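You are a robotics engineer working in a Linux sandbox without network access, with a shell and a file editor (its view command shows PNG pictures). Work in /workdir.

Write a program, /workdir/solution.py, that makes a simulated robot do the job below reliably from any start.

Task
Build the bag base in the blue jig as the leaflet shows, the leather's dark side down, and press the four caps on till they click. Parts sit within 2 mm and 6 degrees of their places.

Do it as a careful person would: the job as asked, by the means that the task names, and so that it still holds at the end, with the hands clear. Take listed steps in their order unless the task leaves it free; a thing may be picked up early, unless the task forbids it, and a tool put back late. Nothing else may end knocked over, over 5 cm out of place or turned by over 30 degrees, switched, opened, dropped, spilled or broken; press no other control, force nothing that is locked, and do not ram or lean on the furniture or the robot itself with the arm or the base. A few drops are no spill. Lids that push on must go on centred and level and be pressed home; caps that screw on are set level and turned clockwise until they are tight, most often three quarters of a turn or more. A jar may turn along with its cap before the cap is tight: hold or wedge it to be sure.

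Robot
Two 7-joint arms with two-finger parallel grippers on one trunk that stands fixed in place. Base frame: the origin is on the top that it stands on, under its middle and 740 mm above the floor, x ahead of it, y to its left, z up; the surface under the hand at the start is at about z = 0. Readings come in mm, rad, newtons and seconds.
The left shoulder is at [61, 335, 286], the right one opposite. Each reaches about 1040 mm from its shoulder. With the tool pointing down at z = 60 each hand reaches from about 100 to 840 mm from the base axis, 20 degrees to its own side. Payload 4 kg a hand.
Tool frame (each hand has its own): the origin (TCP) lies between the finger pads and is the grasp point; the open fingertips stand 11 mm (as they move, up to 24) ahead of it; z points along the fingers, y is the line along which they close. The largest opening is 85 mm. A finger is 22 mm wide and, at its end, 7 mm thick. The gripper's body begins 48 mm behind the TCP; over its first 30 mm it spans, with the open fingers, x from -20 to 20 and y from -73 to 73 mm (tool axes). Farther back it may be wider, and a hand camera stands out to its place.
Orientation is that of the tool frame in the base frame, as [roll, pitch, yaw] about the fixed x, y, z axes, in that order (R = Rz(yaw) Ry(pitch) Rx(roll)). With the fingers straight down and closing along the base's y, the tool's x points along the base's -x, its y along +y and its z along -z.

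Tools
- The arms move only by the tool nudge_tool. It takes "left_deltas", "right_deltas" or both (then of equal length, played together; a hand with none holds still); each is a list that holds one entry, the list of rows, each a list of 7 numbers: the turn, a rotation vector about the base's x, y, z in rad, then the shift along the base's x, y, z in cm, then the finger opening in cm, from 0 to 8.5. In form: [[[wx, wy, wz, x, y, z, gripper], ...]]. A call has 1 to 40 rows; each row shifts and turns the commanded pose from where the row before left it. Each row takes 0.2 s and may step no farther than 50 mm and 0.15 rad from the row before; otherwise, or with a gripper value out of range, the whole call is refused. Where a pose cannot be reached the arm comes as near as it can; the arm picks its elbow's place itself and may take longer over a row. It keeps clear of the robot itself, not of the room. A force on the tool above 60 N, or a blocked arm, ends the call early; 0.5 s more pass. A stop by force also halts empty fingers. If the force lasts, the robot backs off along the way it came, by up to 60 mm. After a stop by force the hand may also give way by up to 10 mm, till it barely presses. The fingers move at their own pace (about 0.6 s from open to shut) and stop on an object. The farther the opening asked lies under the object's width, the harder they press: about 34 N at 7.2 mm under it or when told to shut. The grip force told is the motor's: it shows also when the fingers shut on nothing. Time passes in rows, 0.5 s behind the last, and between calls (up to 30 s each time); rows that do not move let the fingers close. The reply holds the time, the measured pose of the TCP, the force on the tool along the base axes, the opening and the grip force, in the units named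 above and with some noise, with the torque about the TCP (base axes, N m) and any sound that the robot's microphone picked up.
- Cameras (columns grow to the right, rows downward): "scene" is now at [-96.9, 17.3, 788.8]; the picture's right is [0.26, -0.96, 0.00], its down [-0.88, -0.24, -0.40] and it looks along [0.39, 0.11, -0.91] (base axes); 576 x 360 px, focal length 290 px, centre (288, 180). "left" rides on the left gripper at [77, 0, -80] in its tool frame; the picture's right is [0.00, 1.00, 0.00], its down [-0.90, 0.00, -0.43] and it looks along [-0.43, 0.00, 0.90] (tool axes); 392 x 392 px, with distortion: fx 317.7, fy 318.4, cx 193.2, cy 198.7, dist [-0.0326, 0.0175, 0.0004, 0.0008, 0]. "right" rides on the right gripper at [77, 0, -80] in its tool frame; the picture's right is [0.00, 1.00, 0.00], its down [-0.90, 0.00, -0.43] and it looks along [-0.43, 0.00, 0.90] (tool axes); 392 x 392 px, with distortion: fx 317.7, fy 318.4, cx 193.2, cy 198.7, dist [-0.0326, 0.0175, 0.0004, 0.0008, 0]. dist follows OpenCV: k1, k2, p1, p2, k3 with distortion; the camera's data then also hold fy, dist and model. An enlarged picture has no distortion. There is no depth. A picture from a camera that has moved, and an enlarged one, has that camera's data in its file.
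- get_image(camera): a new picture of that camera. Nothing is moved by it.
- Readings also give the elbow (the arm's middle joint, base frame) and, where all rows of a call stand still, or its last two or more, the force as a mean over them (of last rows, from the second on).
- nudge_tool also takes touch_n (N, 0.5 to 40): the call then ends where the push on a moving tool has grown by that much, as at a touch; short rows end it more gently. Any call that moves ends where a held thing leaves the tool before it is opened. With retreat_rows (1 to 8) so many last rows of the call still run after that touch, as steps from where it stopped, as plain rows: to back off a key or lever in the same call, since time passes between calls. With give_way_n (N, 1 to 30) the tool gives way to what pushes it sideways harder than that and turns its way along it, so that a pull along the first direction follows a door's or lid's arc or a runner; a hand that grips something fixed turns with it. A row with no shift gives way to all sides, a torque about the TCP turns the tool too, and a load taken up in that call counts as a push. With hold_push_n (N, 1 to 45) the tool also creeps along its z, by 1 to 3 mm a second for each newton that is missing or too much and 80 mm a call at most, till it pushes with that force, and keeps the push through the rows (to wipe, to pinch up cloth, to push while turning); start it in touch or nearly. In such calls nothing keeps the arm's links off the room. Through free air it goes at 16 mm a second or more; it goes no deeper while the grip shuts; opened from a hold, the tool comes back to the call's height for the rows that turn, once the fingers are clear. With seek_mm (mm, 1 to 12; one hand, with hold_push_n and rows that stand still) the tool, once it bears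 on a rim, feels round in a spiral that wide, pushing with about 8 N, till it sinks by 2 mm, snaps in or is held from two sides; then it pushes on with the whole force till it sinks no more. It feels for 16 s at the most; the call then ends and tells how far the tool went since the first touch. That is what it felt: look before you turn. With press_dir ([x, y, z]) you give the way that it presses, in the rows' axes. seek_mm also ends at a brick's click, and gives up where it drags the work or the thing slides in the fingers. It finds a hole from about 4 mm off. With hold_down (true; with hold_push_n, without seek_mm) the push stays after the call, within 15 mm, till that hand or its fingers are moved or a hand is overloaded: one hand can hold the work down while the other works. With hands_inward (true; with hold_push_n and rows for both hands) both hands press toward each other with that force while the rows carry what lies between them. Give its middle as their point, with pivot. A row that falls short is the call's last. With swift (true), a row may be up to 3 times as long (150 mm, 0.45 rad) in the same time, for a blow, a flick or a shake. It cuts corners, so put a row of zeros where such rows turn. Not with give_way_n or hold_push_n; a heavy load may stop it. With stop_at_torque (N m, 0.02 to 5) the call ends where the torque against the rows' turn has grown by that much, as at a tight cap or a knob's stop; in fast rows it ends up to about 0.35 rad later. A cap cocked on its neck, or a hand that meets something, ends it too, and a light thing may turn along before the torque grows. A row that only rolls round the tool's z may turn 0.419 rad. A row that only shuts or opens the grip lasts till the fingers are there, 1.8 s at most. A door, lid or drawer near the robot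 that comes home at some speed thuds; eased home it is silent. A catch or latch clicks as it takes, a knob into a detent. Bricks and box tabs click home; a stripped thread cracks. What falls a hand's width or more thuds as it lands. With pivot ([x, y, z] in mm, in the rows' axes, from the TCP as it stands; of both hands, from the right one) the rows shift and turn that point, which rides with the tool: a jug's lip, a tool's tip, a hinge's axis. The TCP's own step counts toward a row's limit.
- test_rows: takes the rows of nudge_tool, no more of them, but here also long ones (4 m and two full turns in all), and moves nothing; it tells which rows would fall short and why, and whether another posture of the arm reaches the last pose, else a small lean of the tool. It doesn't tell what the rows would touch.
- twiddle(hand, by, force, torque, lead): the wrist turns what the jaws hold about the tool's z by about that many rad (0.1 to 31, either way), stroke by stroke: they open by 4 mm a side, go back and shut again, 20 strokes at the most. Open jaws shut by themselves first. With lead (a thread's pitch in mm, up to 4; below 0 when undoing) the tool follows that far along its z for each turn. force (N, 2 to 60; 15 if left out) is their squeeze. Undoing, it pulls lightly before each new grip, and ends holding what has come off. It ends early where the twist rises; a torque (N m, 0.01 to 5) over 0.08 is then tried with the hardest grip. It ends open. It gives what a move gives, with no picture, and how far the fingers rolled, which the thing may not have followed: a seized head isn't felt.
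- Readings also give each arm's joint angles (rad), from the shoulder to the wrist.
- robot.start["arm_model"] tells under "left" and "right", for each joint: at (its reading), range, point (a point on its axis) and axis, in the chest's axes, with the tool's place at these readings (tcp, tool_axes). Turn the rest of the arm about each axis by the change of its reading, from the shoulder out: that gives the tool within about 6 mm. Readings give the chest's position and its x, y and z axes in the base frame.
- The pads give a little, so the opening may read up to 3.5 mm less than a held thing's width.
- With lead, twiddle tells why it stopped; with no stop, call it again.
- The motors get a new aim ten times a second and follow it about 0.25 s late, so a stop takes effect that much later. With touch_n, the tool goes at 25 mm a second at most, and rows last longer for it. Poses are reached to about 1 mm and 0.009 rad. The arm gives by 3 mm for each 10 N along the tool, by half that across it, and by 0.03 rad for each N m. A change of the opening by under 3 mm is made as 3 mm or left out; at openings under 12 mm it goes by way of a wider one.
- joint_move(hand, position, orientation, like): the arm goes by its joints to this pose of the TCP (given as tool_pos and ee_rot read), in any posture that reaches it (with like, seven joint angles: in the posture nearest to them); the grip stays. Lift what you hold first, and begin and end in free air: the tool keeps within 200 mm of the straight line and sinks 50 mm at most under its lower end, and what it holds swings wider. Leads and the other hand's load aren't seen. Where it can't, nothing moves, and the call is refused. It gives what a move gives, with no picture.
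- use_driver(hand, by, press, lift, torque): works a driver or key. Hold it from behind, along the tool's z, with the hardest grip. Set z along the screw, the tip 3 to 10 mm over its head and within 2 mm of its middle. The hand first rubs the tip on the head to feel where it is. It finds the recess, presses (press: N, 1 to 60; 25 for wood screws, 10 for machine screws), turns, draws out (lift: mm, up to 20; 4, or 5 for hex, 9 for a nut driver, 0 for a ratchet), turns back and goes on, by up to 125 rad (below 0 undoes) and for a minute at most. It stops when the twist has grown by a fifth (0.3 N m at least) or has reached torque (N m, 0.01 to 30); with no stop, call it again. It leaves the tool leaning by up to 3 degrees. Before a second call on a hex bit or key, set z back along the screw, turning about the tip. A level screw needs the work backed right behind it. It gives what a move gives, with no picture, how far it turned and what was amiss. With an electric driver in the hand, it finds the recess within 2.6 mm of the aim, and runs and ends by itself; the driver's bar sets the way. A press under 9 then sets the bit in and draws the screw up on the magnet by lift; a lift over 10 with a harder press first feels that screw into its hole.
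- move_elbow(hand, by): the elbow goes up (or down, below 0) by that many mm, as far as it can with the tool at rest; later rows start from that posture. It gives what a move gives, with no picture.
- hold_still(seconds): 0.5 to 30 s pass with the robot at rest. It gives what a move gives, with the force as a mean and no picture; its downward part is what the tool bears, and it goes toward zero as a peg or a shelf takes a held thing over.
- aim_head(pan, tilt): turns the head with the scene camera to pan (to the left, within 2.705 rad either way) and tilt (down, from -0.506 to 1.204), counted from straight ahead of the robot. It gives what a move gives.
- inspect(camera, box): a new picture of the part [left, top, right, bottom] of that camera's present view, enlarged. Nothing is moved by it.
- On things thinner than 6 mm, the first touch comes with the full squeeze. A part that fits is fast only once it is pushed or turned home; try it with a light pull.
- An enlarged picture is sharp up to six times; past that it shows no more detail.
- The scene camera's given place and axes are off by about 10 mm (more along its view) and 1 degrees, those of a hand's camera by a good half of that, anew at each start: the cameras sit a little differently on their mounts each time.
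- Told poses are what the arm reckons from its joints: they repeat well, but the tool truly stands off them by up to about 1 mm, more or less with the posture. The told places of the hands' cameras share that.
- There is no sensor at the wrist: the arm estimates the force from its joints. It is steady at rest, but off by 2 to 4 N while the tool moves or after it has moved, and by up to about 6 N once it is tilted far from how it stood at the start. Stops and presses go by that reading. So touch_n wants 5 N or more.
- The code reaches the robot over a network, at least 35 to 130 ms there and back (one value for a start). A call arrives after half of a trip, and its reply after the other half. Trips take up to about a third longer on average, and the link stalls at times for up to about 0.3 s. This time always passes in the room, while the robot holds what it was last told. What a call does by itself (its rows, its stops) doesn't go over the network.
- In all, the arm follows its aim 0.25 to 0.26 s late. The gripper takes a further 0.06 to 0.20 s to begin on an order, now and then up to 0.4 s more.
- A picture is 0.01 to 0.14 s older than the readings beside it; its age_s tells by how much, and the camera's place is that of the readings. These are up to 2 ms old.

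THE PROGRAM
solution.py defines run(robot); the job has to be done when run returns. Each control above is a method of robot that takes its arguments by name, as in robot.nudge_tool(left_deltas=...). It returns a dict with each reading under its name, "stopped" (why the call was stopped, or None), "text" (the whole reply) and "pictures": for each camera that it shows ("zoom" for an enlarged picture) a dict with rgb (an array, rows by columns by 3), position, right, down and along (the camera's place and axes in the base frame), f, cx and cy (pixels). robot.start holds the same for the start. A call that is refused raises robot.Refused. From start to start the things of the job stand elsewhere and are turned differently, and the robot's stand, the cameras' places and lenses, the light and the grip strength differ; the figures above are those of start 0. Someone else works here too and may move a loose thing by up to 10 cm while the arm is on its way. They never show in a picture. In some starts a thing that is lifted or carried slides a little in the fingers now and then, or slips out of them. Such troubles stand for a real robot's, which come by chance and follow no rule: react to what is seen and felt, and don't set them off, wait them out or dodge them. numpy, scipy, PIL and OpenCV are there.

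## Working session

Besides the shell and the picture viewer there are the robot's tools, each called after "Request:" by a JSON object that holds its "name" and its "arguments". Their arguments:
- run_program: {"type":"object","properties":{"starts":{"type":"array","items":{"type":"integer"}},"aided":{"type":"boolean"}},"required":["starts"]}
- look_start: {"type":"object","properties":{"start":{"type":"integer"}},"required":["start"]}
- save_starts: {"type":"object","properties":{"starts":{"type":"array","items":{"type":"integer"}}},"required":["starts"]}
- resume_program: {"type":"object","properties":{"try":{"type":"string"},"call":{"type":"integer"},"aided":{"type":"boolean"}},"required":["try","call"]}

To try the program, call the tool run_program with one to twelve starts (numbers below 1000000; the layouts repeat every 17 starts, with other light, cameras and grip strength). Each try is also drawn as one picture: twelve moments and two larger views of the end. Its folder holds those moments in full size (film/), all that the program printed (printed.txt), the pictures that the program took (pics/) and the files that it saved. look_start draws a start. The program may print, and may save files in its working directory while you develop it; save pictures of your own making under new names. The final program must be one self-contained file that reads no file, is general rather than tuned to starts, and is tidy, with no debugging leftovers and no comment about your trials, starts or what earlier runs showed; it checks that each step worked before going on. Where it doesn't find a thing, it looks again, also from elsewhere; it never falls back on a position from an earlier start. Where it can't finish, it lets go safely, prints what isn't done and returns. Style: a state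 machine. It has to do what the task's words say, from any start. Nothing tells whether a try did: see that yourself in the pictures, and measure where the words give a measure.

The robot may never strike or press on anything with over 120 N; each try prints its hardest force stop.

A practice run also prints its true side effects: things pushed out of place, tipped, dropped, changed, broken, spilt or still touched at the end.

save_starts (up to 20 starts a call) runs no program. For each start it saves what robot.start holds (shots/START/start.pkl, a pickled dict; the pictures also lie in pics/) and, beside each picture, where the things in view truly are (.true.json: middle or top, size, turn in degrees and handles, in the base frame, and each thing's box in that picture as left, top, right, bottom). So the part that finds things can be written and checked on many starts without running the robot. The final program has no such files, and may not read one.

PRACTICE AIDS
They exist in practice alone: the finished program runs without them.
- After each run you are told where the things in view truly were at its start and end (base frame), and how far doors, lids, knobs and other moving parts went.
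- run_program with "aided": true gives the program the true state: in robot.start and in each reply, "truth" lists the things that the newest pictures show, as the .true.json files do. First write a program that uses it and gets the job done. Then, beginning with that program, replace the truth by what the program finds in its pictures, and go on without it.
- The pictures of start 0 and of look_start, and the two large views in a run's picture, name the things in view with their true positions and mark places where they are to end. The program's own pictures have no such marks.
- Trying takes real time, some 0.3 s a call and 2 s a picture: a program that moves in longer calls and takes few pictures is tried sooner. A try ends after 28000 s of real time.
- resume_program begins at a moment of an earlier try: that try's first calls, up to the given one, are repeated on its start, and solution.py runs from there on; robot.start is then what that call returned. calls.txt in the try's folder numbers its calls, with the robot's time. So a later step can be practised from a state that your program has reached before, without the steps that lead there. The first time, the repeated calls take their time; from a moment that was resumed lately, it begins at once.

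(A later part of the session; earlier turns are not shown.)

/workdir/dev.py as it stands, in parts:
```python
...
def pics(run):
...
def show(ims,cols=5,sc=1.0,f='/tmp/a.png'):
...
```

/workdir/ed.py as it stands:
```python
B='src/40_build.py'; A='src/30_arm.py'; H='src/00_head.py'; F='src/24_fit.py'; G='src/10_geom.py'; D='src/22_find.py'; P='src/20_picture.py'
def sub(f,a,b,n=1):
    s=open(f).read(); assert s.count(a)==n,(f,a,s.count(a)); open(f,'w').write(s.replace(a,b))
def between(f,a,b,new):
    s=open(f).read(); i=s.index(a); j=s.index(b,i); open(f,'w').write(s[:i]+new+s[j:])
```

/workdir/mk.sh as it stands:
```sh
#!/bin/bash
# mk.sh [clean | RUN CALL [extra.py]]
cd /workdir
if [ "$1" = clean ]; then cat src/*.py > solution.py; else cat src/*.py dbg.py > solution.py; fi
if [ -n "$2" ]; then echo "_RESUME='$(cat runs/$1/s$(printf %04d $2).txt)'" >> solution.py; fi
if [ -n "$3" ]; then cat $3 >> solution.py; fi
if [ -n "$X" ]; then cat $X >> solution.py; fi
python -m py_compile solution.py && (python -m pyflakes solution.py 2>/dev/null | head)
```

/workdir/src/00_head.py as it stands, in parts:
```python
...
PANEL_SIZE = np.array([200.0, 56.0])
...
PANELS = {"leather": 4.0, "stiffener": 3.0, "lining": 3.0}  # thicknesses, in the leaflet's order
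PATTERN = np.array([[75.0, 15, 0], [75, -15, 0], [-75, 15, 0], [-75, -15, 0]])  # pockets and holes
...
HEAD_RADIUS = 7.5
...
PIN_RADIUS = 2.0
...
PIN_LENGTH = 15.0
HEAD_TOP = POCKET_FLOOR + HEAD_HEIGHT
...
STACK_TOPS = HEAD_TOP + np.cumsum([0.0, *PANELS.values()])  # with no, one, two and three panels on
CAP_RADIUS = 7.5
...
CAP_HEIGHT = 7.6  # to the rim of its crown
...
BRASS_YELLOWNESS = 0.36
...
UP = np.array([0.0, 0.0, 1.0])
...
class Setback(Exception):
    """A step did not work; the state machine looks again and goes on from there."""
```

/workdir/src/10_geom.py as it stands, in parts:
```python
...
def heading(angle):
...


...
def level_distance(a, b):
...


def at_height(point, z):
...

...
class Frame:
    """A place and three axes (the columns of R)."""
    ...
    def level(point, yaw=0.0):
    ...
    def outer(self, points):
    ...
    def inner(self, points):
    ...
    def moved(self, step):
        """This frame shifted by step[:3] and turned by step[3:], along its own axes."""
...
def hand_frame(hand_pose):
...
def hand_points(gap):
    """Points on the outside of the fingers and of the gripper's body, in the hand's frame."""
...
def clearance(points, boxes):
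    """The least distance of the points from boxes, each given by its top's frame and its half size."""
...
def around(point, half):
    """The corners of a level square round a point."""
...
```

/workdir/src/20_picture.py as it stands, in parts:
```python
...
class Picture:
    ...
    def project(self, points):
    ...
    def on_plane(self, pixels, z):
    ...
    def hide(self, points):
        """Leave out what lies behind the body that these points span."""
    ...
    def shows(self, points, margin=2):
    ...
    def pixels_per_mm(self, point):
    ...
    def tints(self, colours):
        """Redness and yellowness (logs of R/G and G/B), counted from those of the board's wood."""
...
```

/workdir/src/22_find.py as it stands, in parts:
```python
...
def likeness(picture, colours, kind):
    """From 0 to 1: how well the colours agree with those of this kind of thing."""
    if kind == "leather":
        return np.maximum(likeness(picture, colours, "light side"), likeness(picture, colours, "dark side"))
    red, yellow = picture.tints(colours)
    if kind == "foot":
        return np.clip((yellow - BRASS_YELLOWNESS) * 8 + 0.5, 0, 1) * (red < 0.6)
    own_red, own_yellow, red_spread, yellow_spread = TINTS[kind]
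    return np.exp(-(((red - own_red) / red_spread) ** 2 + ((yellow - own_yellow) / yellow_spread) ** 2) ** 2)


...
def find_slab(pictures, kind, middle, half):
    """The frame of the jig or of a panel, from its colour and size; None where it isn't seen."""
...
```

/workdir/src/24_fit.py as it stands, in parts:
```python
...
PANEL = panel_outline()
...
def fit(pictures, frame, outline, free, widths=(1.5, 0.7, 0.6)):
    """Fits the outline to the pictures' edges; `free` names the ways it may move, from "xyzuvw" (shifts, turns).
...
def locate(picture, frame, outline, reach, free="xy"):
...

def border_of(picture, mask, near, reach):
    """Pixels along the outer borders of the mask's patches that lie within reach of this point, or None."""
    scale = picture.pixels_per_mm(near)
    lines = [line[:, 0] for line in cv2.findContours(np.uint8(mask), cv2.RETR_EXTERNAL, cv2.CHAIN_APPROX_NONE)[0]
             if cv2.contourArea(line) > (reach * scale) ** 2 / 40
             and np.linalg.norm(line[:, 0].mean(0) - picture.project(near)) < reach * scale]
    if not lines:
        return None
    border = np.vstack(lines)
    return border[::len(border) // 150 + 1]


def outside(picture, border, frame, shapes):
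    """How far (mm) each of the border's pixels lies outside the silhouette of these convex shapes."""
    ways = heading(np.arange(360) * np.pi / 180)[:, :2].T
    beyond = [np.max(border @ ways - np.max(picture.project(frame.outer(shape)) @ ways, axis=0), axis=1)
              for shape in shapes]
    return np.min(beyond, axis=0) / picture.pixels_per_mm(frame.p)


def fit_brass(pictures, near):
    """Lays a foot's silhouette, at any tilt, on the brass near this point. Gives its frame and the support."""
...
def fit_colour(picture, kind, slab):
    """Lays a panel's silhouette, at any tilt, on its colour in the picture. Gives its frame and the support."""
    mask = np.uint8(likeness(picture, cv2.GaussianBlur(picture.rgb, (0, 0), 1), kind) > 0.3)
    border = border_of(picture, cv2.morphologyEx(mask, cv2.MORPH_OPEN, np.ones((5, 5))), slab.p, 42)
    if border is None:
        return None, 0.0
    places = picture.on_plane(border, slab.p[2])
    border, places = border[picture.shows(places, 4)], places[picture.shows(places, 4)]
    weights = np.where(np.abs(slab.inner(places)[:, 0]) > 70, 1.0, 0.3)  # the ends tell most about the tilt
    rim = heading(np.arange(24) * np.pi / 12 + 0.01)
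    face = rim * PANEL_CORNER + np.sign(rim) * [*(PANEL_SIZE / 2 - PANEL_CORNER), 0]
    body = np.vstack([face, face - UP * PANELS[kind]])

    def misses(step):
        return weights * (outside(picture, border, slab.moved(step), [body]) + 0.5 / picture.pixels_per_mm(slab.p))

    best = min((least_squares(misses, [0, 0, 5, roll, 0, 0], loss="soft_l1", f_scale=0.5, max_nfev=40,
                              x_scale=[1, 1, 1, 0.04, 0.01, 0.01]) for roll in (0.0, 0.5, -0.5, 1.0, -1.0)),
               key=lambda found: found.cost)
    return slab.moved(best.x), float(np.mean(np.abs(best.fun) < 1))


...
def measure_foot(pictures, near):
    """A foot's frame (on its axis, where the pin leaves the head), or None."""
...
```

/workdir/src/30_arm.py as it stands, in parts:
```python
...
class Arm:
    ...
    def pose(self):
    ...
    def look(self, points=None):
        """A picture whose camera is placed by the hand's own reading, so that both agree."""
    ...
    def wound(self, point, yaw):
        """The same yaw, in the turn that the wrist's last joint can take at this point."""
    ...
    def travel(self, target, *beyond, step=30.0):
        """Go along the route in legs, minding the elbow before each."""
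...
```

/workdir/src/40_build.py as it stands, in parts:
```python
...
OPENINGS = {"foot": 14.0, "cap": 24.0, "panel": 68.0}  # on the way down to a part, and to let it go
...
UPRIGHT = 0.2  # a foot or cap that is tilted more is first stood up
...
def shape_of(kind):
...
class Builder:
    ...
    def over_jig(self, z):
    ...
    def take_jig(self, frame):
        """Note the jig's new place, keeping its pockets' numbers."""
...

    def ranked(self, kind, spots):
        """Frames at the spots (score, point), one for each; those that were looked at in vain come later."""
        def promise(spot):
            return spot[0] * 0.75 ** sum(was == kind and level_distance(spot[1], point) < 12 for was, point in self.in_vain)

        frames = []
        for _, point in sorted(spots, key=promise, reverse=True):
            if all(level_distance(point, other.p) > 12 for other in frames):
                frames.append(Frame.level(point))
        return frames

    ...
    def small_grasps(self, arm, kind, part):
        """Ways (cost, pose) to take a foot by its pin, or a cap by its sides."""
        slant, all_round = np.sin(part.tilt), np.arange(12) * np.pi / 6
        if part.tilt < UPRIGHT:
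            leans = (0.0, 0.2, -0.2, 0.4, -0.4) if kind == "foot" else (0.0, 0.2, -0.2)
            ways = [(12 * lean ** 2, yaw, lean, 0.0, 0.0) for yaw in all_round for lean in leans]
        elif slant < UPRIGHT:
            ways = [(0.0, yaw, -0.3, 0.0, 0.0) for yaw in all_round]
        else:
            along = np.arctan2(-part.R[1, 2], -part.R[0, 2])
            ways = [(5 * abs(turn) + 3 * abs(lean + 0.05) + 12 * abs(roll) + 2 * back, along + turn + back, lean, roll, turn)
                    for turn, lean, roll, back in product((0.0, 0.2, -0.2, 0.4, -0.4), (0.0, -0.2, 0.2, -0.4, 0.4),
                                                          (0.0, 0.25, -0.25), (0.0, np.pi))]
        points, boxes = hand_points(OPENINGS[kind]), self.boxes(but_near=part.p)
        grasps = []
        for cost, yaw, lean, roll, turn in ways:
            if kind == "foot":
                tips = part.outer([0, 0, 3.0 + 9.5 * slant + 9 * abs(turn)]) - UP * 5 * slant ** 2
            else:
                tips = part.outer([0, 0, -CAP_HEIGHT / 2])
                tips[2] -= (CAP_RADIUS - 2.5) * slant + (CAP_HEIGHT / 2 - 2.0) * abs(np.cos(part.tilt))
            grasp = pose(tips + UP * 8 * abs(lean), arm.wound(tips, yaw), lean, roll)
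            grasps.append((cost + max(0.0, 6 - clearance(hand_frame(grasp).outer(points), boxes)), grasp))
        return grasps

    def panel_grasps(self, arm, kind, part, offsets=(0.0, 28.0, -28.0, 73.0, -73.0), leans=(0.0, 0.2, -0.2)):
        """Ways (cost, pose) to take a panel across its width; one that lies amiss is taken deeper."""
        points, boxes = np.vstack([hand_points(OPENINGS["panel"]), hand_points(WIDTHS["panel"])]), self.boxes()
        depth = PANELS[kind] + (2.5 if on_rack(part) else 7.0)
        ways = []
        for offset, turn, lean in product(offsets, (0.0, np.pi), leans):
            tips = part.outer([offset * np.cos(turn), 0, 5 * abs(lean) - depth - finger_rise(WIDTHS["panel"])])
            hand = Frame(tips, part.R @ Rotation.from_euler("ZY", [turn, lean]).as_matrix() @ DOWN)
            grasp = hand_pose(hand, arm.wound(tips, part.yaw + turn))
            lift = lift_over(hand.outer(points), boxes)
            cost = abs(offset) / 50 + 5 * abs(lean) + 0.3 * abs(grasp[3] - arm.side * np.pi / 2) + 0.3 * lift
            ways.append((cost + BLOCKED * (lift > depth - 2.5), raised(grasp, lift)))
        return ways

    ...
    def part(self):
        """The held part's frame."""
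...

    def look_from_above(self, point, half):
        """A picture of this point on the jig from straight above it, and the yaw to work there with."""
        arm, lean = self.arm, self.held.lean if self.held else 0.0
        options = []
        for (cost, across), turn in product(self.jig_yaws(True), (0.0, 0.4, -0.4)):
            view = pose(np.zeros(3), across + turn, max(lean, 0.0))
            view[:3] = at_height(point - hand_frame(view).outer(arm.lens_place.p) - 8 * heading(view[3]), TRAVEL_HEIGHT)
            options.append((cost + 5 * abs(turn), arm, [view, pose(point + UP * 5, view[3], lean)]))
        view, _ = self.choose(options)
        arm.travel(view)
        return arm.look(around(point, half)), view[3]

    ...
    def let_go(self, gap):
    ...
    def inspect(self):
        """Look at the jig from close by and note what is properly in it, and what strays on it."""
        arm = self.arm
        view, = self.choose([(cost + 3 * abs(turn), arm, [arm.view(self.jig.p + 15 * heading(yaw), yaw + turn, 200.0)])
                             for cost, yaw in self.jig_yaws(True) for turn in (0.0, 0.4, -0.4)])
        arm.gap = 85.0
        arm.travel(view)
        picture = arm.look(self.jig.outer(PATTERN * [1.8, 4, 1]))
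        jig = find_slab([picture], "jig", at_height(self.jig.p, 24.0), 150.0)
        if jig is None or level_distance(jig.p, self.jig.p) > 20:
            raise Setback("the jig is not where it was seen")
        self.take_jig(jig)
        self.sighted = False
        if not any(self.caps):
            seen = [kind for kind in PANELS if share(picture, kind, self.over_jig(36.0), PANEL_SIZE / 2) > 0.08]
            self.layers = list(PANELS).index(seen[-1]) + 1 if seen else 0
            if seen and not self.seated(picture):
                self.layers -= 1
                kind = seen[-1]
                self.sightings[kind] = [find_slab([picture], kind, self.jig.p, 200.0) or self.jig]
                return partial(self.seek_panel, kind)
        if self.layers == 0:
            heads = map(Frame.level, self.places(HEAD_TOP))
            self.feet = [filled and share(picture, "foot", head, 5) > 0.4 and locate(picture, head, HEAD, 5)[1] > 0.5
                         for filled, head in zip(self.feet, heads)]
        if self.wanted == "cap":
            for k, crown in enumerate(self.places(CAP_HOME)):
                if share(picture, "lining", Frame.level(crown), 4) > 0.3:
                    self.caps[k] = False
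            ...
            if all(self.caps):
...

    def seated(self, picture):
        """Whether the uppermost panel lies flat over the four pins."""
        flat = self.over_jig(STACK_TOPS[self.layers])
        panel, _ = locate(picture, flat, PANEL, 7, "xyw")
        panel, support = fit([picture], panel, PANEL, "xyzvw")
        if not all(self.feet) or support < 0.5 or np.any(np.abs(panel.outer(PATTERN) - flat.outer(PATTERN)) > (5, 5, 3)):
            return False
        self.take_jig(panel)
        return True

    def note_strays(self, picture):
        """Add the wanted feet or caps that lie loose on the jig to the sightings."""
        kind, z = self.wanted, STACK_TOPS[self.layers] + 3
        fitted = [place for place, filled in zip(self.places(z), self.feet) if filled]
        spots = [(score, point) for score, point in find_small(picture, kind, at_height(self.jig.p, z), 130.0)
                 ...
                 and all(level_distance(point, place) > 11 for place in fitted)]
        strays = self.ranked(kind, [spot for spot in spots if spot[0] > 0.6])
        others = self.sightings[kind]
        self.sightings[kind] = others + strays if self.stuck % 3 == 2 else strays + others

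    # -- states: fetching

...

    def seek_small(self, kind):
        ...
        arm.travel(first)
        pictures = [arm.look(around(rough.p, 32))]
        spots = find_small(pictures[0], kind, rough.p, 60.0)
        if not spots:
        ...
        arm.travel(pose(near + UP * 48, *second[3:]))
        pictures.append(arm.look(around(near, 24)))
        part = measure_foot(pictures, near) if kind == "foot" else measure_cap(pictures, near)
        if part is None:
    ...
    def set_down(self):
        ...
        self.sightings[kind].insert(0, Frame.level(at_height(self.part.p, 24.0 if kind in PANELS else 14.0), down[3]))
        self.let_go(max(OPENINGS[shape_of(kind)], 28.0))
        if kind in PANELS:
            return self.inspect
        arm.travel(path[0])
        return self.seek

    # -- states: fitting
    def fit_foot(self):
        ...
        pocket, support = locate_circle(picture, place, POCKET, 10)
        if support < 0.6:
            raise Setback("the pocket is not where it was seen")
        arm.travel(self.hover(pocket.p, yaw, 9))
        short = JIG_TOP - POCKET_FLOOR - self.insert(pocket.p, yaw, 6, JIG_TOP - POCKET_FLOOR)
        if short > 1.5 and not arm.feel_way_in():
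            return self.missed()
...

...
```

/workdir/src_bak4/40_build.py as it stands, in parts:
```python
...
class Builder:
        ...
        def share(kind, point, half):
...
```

View /tmp/a.png

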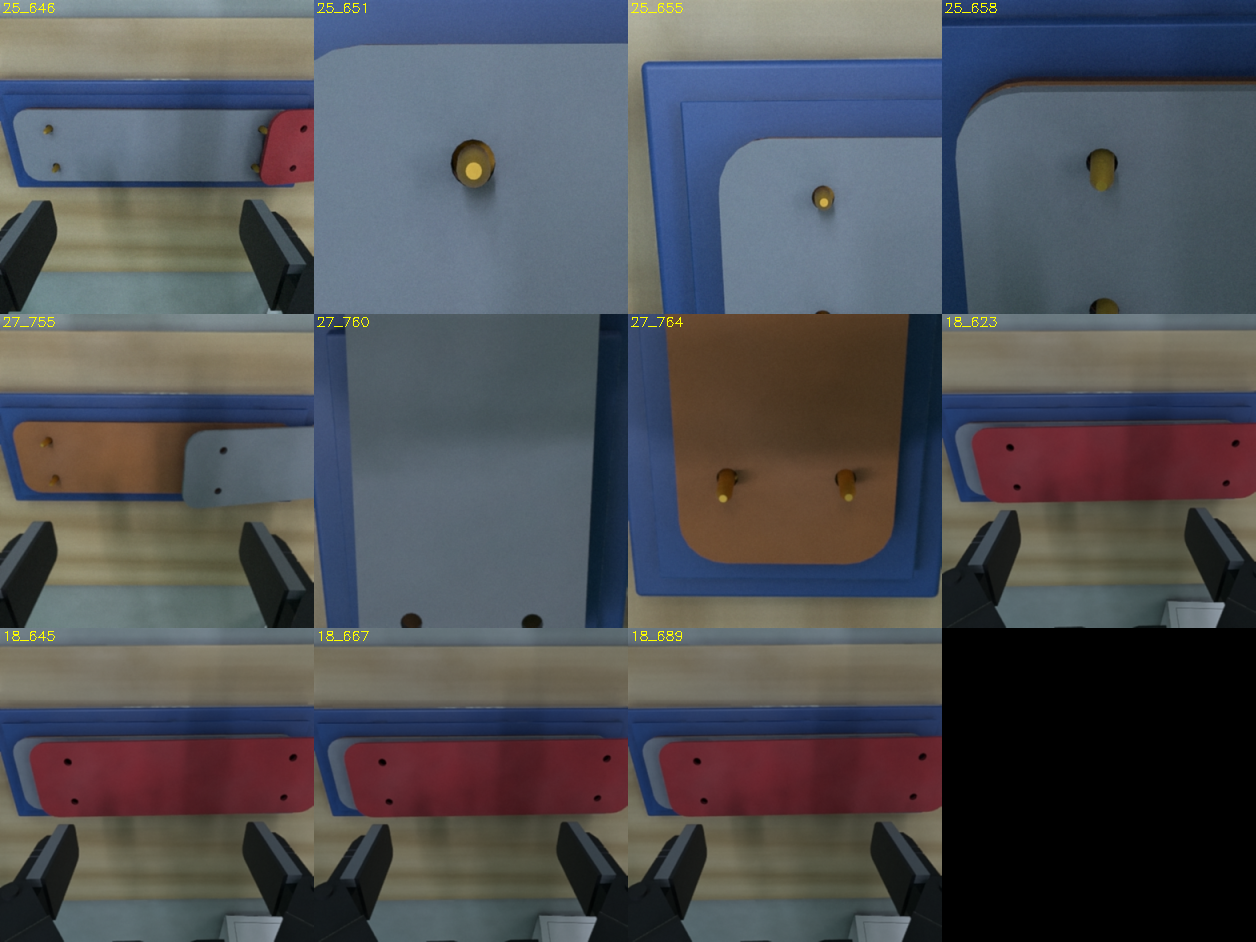

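```bash
cd /workdir && cp -r src src_bak6 && python - <<'E'
from ed import *
sub(D,'''        return np.clip((yellow - BRASS_YELLOWNESS) * 8 + 0.5, 0, 1) * (red < 0.6)
''','''        least = np.where(colours[..., 1] > 250, BRASS_YELLOWNESS / 2, BRASS_YELLOWNESS)  # glare pales it
        return np.clip((yellow - least) * 8 + 0.5, 0, 1) * (red < 0.6)
''')
between(F,'def border_of(','def outside(','''def border_of(picture, mask, near, reach):
    """Pixels along the true outer borders of the mask's patches that lie within reach of this point, or None."""
    scale = picture.pixels_per_mm(near)
    lines = cv2.findContours(np.uint8(mask) & (1 - picture.hidden), cv2.RETR_EXTERNAL, cv2.CHAIN_APPROX_NONE)[0]
    lines = [line[:, 0] for line in lines if cv2.contourArea(line) > (reach * scale) ** 2 / 40
             and np.linalg.norm(line[:, 0].mean(0) - picture.project(near)) < reach * scale]
    border = np.vstack([np.zeros((0, 2), int), *lines])
    cut = cv2.dilate(picture.hidden, np.ones((7, 7)), borderValue=1)
    border = border[cut[border[:, 1], border[:, 0]] == 0]
    return border[::len(border) // 150 + 1] if len(border) > 20 else None


''')
sub(F,'''    places = picture.on_plane(border, slab.p[2])
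    border, places = border[picture.shows(places, 4)], places[picture.shows(places, 4)]
    weights = np.where(np.abs(slab.inner(places)[:, 0]) > 70, 1.0, 0.3)  # the ends tell most about the tilt
''','''    along = slab.inner(picture.on_plane(border, slab.p[2]))[:, 0]
    weights = np.where(np.abs(along) > 70, 1.0, 0.3)  # the ends tell most about the tilt
''')
between(B,'''        jig = find_slab([picture], "jig", at_height(self.jig.p, 24.0), 150.0)''','''        if self.layers == 0:
            heads = map''','''        jig = find_slab([picture], "jig", at_height(self.jig.p, 24.0), 150.0)
        seen = [kind for kind in list(PANELS)[:self.layers + 1]
                if share(picture, kind, self.over_jig(36.0), PANEL_SIZE / 2) > 0.08]
        if jig and level_distance(jig.p, self.jig.p) < 20:
            self.take_jig(jig)
        elif jig or not seen:  # a panel that lies amiss may hide its rim
            raise Setback("the jig is not where it was seen")
        self.sighted = False
        if not any(self.caps):
            self.layers = list(PANELS).index(seen[-1]) + 1 if seen else 0
            if seen and not self.seated(picture):
                self.layers -= 1
                kind = seen[-1]
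                self.sightings[kind] = [find_slab([picture], kind, self.jig.p, 200.0) or self.jig] + self.sightings[kind]
                return partial(self.seek_panel, kind)
''')
between(B,'''    def seated(self, picture):''','''    def note_strays''','''    def seated(self, picture):
        """Whether the uppermost panel lies flat over the four pins, and hides what is beneath it."""
        flat, (beneath, kind) = self.over_jig(STACK_TOPS[self.layers]), ["jig", *PANELS][self.layers - 1:][:2]
        ends = [flat.moved([x, 0, 0, 0, 0, 0]) for x in (90.0, -90.0)]
        bared = any(share(picture, beneath, end, (5, 14)) > share(picture, kind, end, (5, 14)) for end in ends)
        panel, _ = locate(picture, flat, PANEL, 7, "xyw")
        panel, support = fit([picture], panel, PANEL, "xyzvw")
        off = np.any(np.abs(panel.outer(PATTERN) - flat.outer(PATTERN)) > (5, 5, 3))
        if bared or off or support < 0.5 or not all(self.feet):
            return False
        self.take_jig(panel)
        return True

''')
between(B,'''        strays = self.ranked(kind, [spot for spot in spots if spot[0] > 0.6])''','''    # -- states: fetching''','''        strays = self.ranked(kind, [spot for spot in spots if spot[0] > 0.6])
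        urgent = [stray for stray in strays if kind == "foot" or self.tried(kind, stray.p) < 2]
        self.sightings[kind] = urgent + self.sightings[kind] + strays[len(urgent):]

''')
between(B,'''    def ranked(self, kind, spots):''','''        frames = []''','''    def tried(self, kind, point):
        """How often such a part was sought here in vain."""
        return sum(was == kind and level_distance(point, place) < 12 for was, place in self.in_vain)

    def ranked(self, kind, spots):
        """Frames at the spots (score, point), one for each; those that were looked at in vain come later."""
''')
sub(B,'''sorted(spots, key=promise, reverse=True):''','''sorted(spots, key=lambda spot: -spot[0] * 0.75 ** self.tried(kind, spot[1])):''')
sub(B,'''        if support < 0.6:
            raise Setback("the pocket is not where it was seen")
''','''        if support < 0.6:
            raise Setback("the pocket is not where it was seen")
        if share(picture, "foot", Frame.level(at_height(place, HEAD_TOP), self.jig.yaw), 17) > 0.03:
            raise Setback("a loose foot lies by the pocket")
''')
sub(B,'''        self.let_go(max(OPENINGS[shape_of(kind)], 28.0))
        if kind in PANELS:
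            return self.inspect
        arm.travel(path[0])
        return self.seek
''','''        hindered = self.held.setbacks > 0
        self.let_go(max(OPENINGS[shape_of(kind)], 28.0))
        if kind not in PANELS:
            arm.travel(path[0])
        return self.inspect if kind in PANELS or hindered else self.seek
''')
sub(B,'''        pictures = [arm.look(around(rough.p, 32))]
''','''        pictures = [self.look_past_feet(rough.p, 32)]
''')
sub(B,'''        pictures.append(arm.look(around(near, 24)))
''','''        pictures.append(self.look_past_feet(near, 24))
''')
sub(B,'''    def look_from_above(self, point, half):''','''    def look_past_feet(self, point, half):
        """A picture of this point without the feet that stand bare in their pockets."""
        picture, rim = self.arm.look(around(point, half)), heading(np.arange(12) * np.pi / 6)
        for head, filled in zip(self.places(HEAD_TOP), self.feet):
            if filled and not self.layers and level_distance(head, point) < 80:
                picture.hide(head + np.vstack([rim * (HEAD_RADIUS + 1.5) - UP * depth for depth in (0, 4)]))
                picture.hide(head + np.vstack([rim * (PIN_RADIUS + 1.5) + UP * height for height in (0, PIN_LENGTH)]))
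        return picture

    def look_from_above(self, point, half):''')
between(B,'''        if part.tilt < UPRIGHT:
            leans =''','''    def panel_grasps''','''        if part.tilt < UPRIGHT:
            leans = (0.0, 0.2, -0.2, 0.4, -0.4) if kind == "foot" else (0.0, 0.2, -0.2)
            ways = [(12 * lean ** 2, yaw, lean, 0.0, 0.0) for yaw in all_round for lean in leans]
        elif slant < UPRIGHT:
            ways = [(0.0, yaw, -0.3, 0.0, 0.0) for yaw in all_round]
        else:
            along = np.arctan2(-part.R[1, 2], -part.R[0, 2])
            ways = [(5 * abs(turn) + 3 * abs(lean + 0.05) + 12 * abs(roll) + 2 * back, along + turn + back, lean, roll, turn)
                    for turn, lean, roll, back in product((0.0, 0.2, -0.2, 0.4, -0.4), (0.0, -0.2, 0.2, -0.4, 0.4),
                                                          (0.0, 0.25, -0.25), (0.0, np.pi))]
        points, boxes = hand_points(OPENINGS[kind]), self.boxes(but_near=part.p)
        shifts = (0.0, 6.0, -6.0) if kind == "cap" or part.tilt < UPRIGHT else (0.0,)  # from the pads' middle
        grasps = []
        for (cost, yaw, lean, roll, turn), shift in product(ways, shifts):
            if kind == "foot":
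                tips = part.outer([0, 0, 3.0 + 9.5 * slant + 9 * abs(turn)]) - UP * 5 * slant ** 2
            else:
                tips = part.outer([0, 0, -CAP_HEIGHT / 2])
                tips[2] -= (CAP_RADIUS - 2.5) * slant + (CAP_HEIGHT / 2 - 2.0) * abs(np.cos(part.tilt))
            grasp = pose(tips + UP * 8 * abs(lean) + shift * heading(yaw), arm.wound(tips, yaw), lean, roll)
            cramped = max(0.0, 6 - clearance(hand_frame(grasp).outer(points), boxes))
            grasps.append((cost + cramped + abs(shift) * (0.5 + 5 * abs(lean)), grasp))
        return grasps

''')
E
sed -n '/def ranked/,/return frames/p' src/40_build.py
python - <<'E'
import cv2,numpy as np
print(cv2.dilate(np.zeros((9,9),np.uint8),np.ones((7,7)),borderValue=1))
E
```

```text
    def ranked(self, kind, spots):
        """Frames at the spots (score, point), one for each; those that were looked at in vain come later."""
        frames = []
        for _, point in sorted(spots, key=lambda spot: -spot[0] * 0.75 ** self.tried(kind, spot[1])):
            if all(level_distance(point, other.p) > 12 for other in frames):
                frames.append(Frame.level(point))
        return frames
[[1 1 1 1 1 1 1 1 1]
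 [1 1 1 1 1 1 1 1 1]
 [1 1 1 1 1 1 1 1 1]
 [1 1 1 0 0 0 1 1 1]
 [1 1 1 0 0 0 1 1 1]
 [1 1 1 0 0 0 1 1 1]
 [1 1 1 1 1 1 1 1 1]
 [1 1 1 1 1 1 1 1 1]
 [1 1 1 1 1 1 1 1 1]]
```

```bash
cd /workdir && python - <<'E'
from ed import *
between(B,'''        urgent = [stray''','''    # -- states: fetching''','''        self.sightings[kind] = sorted(strays + self.sightings[kind],
                                      key=lambda part: kind == "cap" and self.tried(kind, part.p) > 1)

''')
from dev import *
p=pics('037_start23')
for a,b in ((145,148),(327,330),(361,364)):
    near=p[b].on_plane(np.array([190,240.]),14)
    print(fit_brass([p[a],p[b]],near), measure_foot([p[a],p[b]],near))
E
./mk.sh
```

```text
(Frame(p=array([ 178.63, -231.79,   19.41]), R=array([[ 0.01,  0.95, -0.31],
       [ 0.04, -0.31, -0.95],
       [-1.  , -0.  , -0.04]])), 0.5669642857142857) None
(Frame(p=array([ 180.14, -231.52,   21.02]), R=array([[ 0.01,  0.98, -0.17],
       [ 0.05, -0.17, -0.98],
       [-1.  , -0.  , -0.05]])), 0.5488721804511278) None
(Frame(p=array([ 180.03, -231.57,   20.77]), R=array([[ 0.01,  0.99, -0.14],
       [ 0.04, -0.14, -0.99],
       [-1.  ,  0.  , -0.04]])), 0.6102941176470589) Frame(p=array([ 180.03, -231.57,   20.77]), R=array([[ 0.01,  0.99, -0.14],
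       [ 0.04, -0.14, -0.99],
       [-1.  ,  0.  , -0.04]]))
```

```bash
cd /workdir && cat > /tmp/t.py <<'E'
from dev import *
p=pics('037_start23')
ims={}
for k in (145,148,364):
    q=p[k]; c=cv2.GaussianBlur(q.rgb,(0,0),1)
    ims[k]=q.rgb; ims[f'{k}l']=np.dstack([likeness(q,c,'foot')*255]*3); y=q.tints(c)[1]; ims[f'{k}y']=np.dstack([np.clip(y*200+50,0,255)]*3)
    print(np.median(y))
show(ims,3,0.9)
E
python /tmp/t.py 2>&1 || (cp /tmp/t.py t_.py && python t_.py)
```

```text
-0.07989788
-0.04723072
-0.046364307
```

View /tmp/a.png

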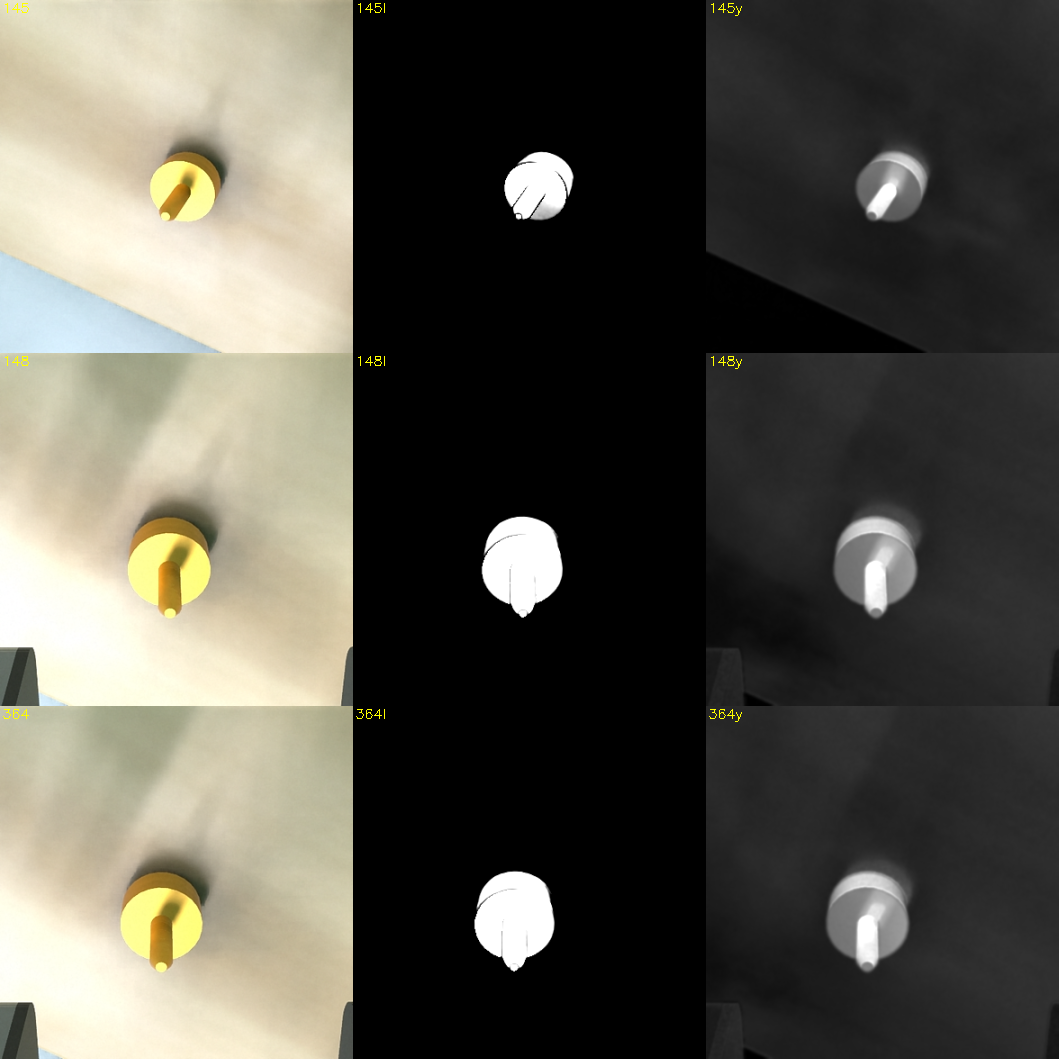

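```bash
cd /workdir && python - <<'E'
from ed import *
sub(D,'''np.where(colours[..., 1] > 250, BRASS_YELLOWNESS / 2, BRASS_YELLOWNESS)  # glare pales it''','''BRASS_YELLOWNESS * np.interp(colours[..., 1], (210, 250), (1.0, 0.5))  # glare pales it''')
from dev import *
p=pics('037_start23')
for a,b in ((145,148),(327,330),(361,364)):
    near=p[b].on_plane(np.array([190,240.]),14)
    f,s=fit_brass([p[a],p[b]],near); m=measure_foot([p[a],p[b]],near); print(f.p,f.tilt,s,m and (m.p,m.tilt))
E
./mk.sh
```

```text
[ 177.83 -228.68   18.64] 0.023170550811290148 0.95703125 (array([ 177.55, -228.7 ,   18.  ]), 0.0)
[ 178.56 -228.52   19.55] 0.02778432299126734 0.8671875 (array([ 178.89, -228.37,   20.35]), 0.0)
[ 177.86 -228.82   18.36] 0.02087600132167939 0.8980392156862745 (array([ 177.67, -228.83,   18.  ]), 0.0)
```

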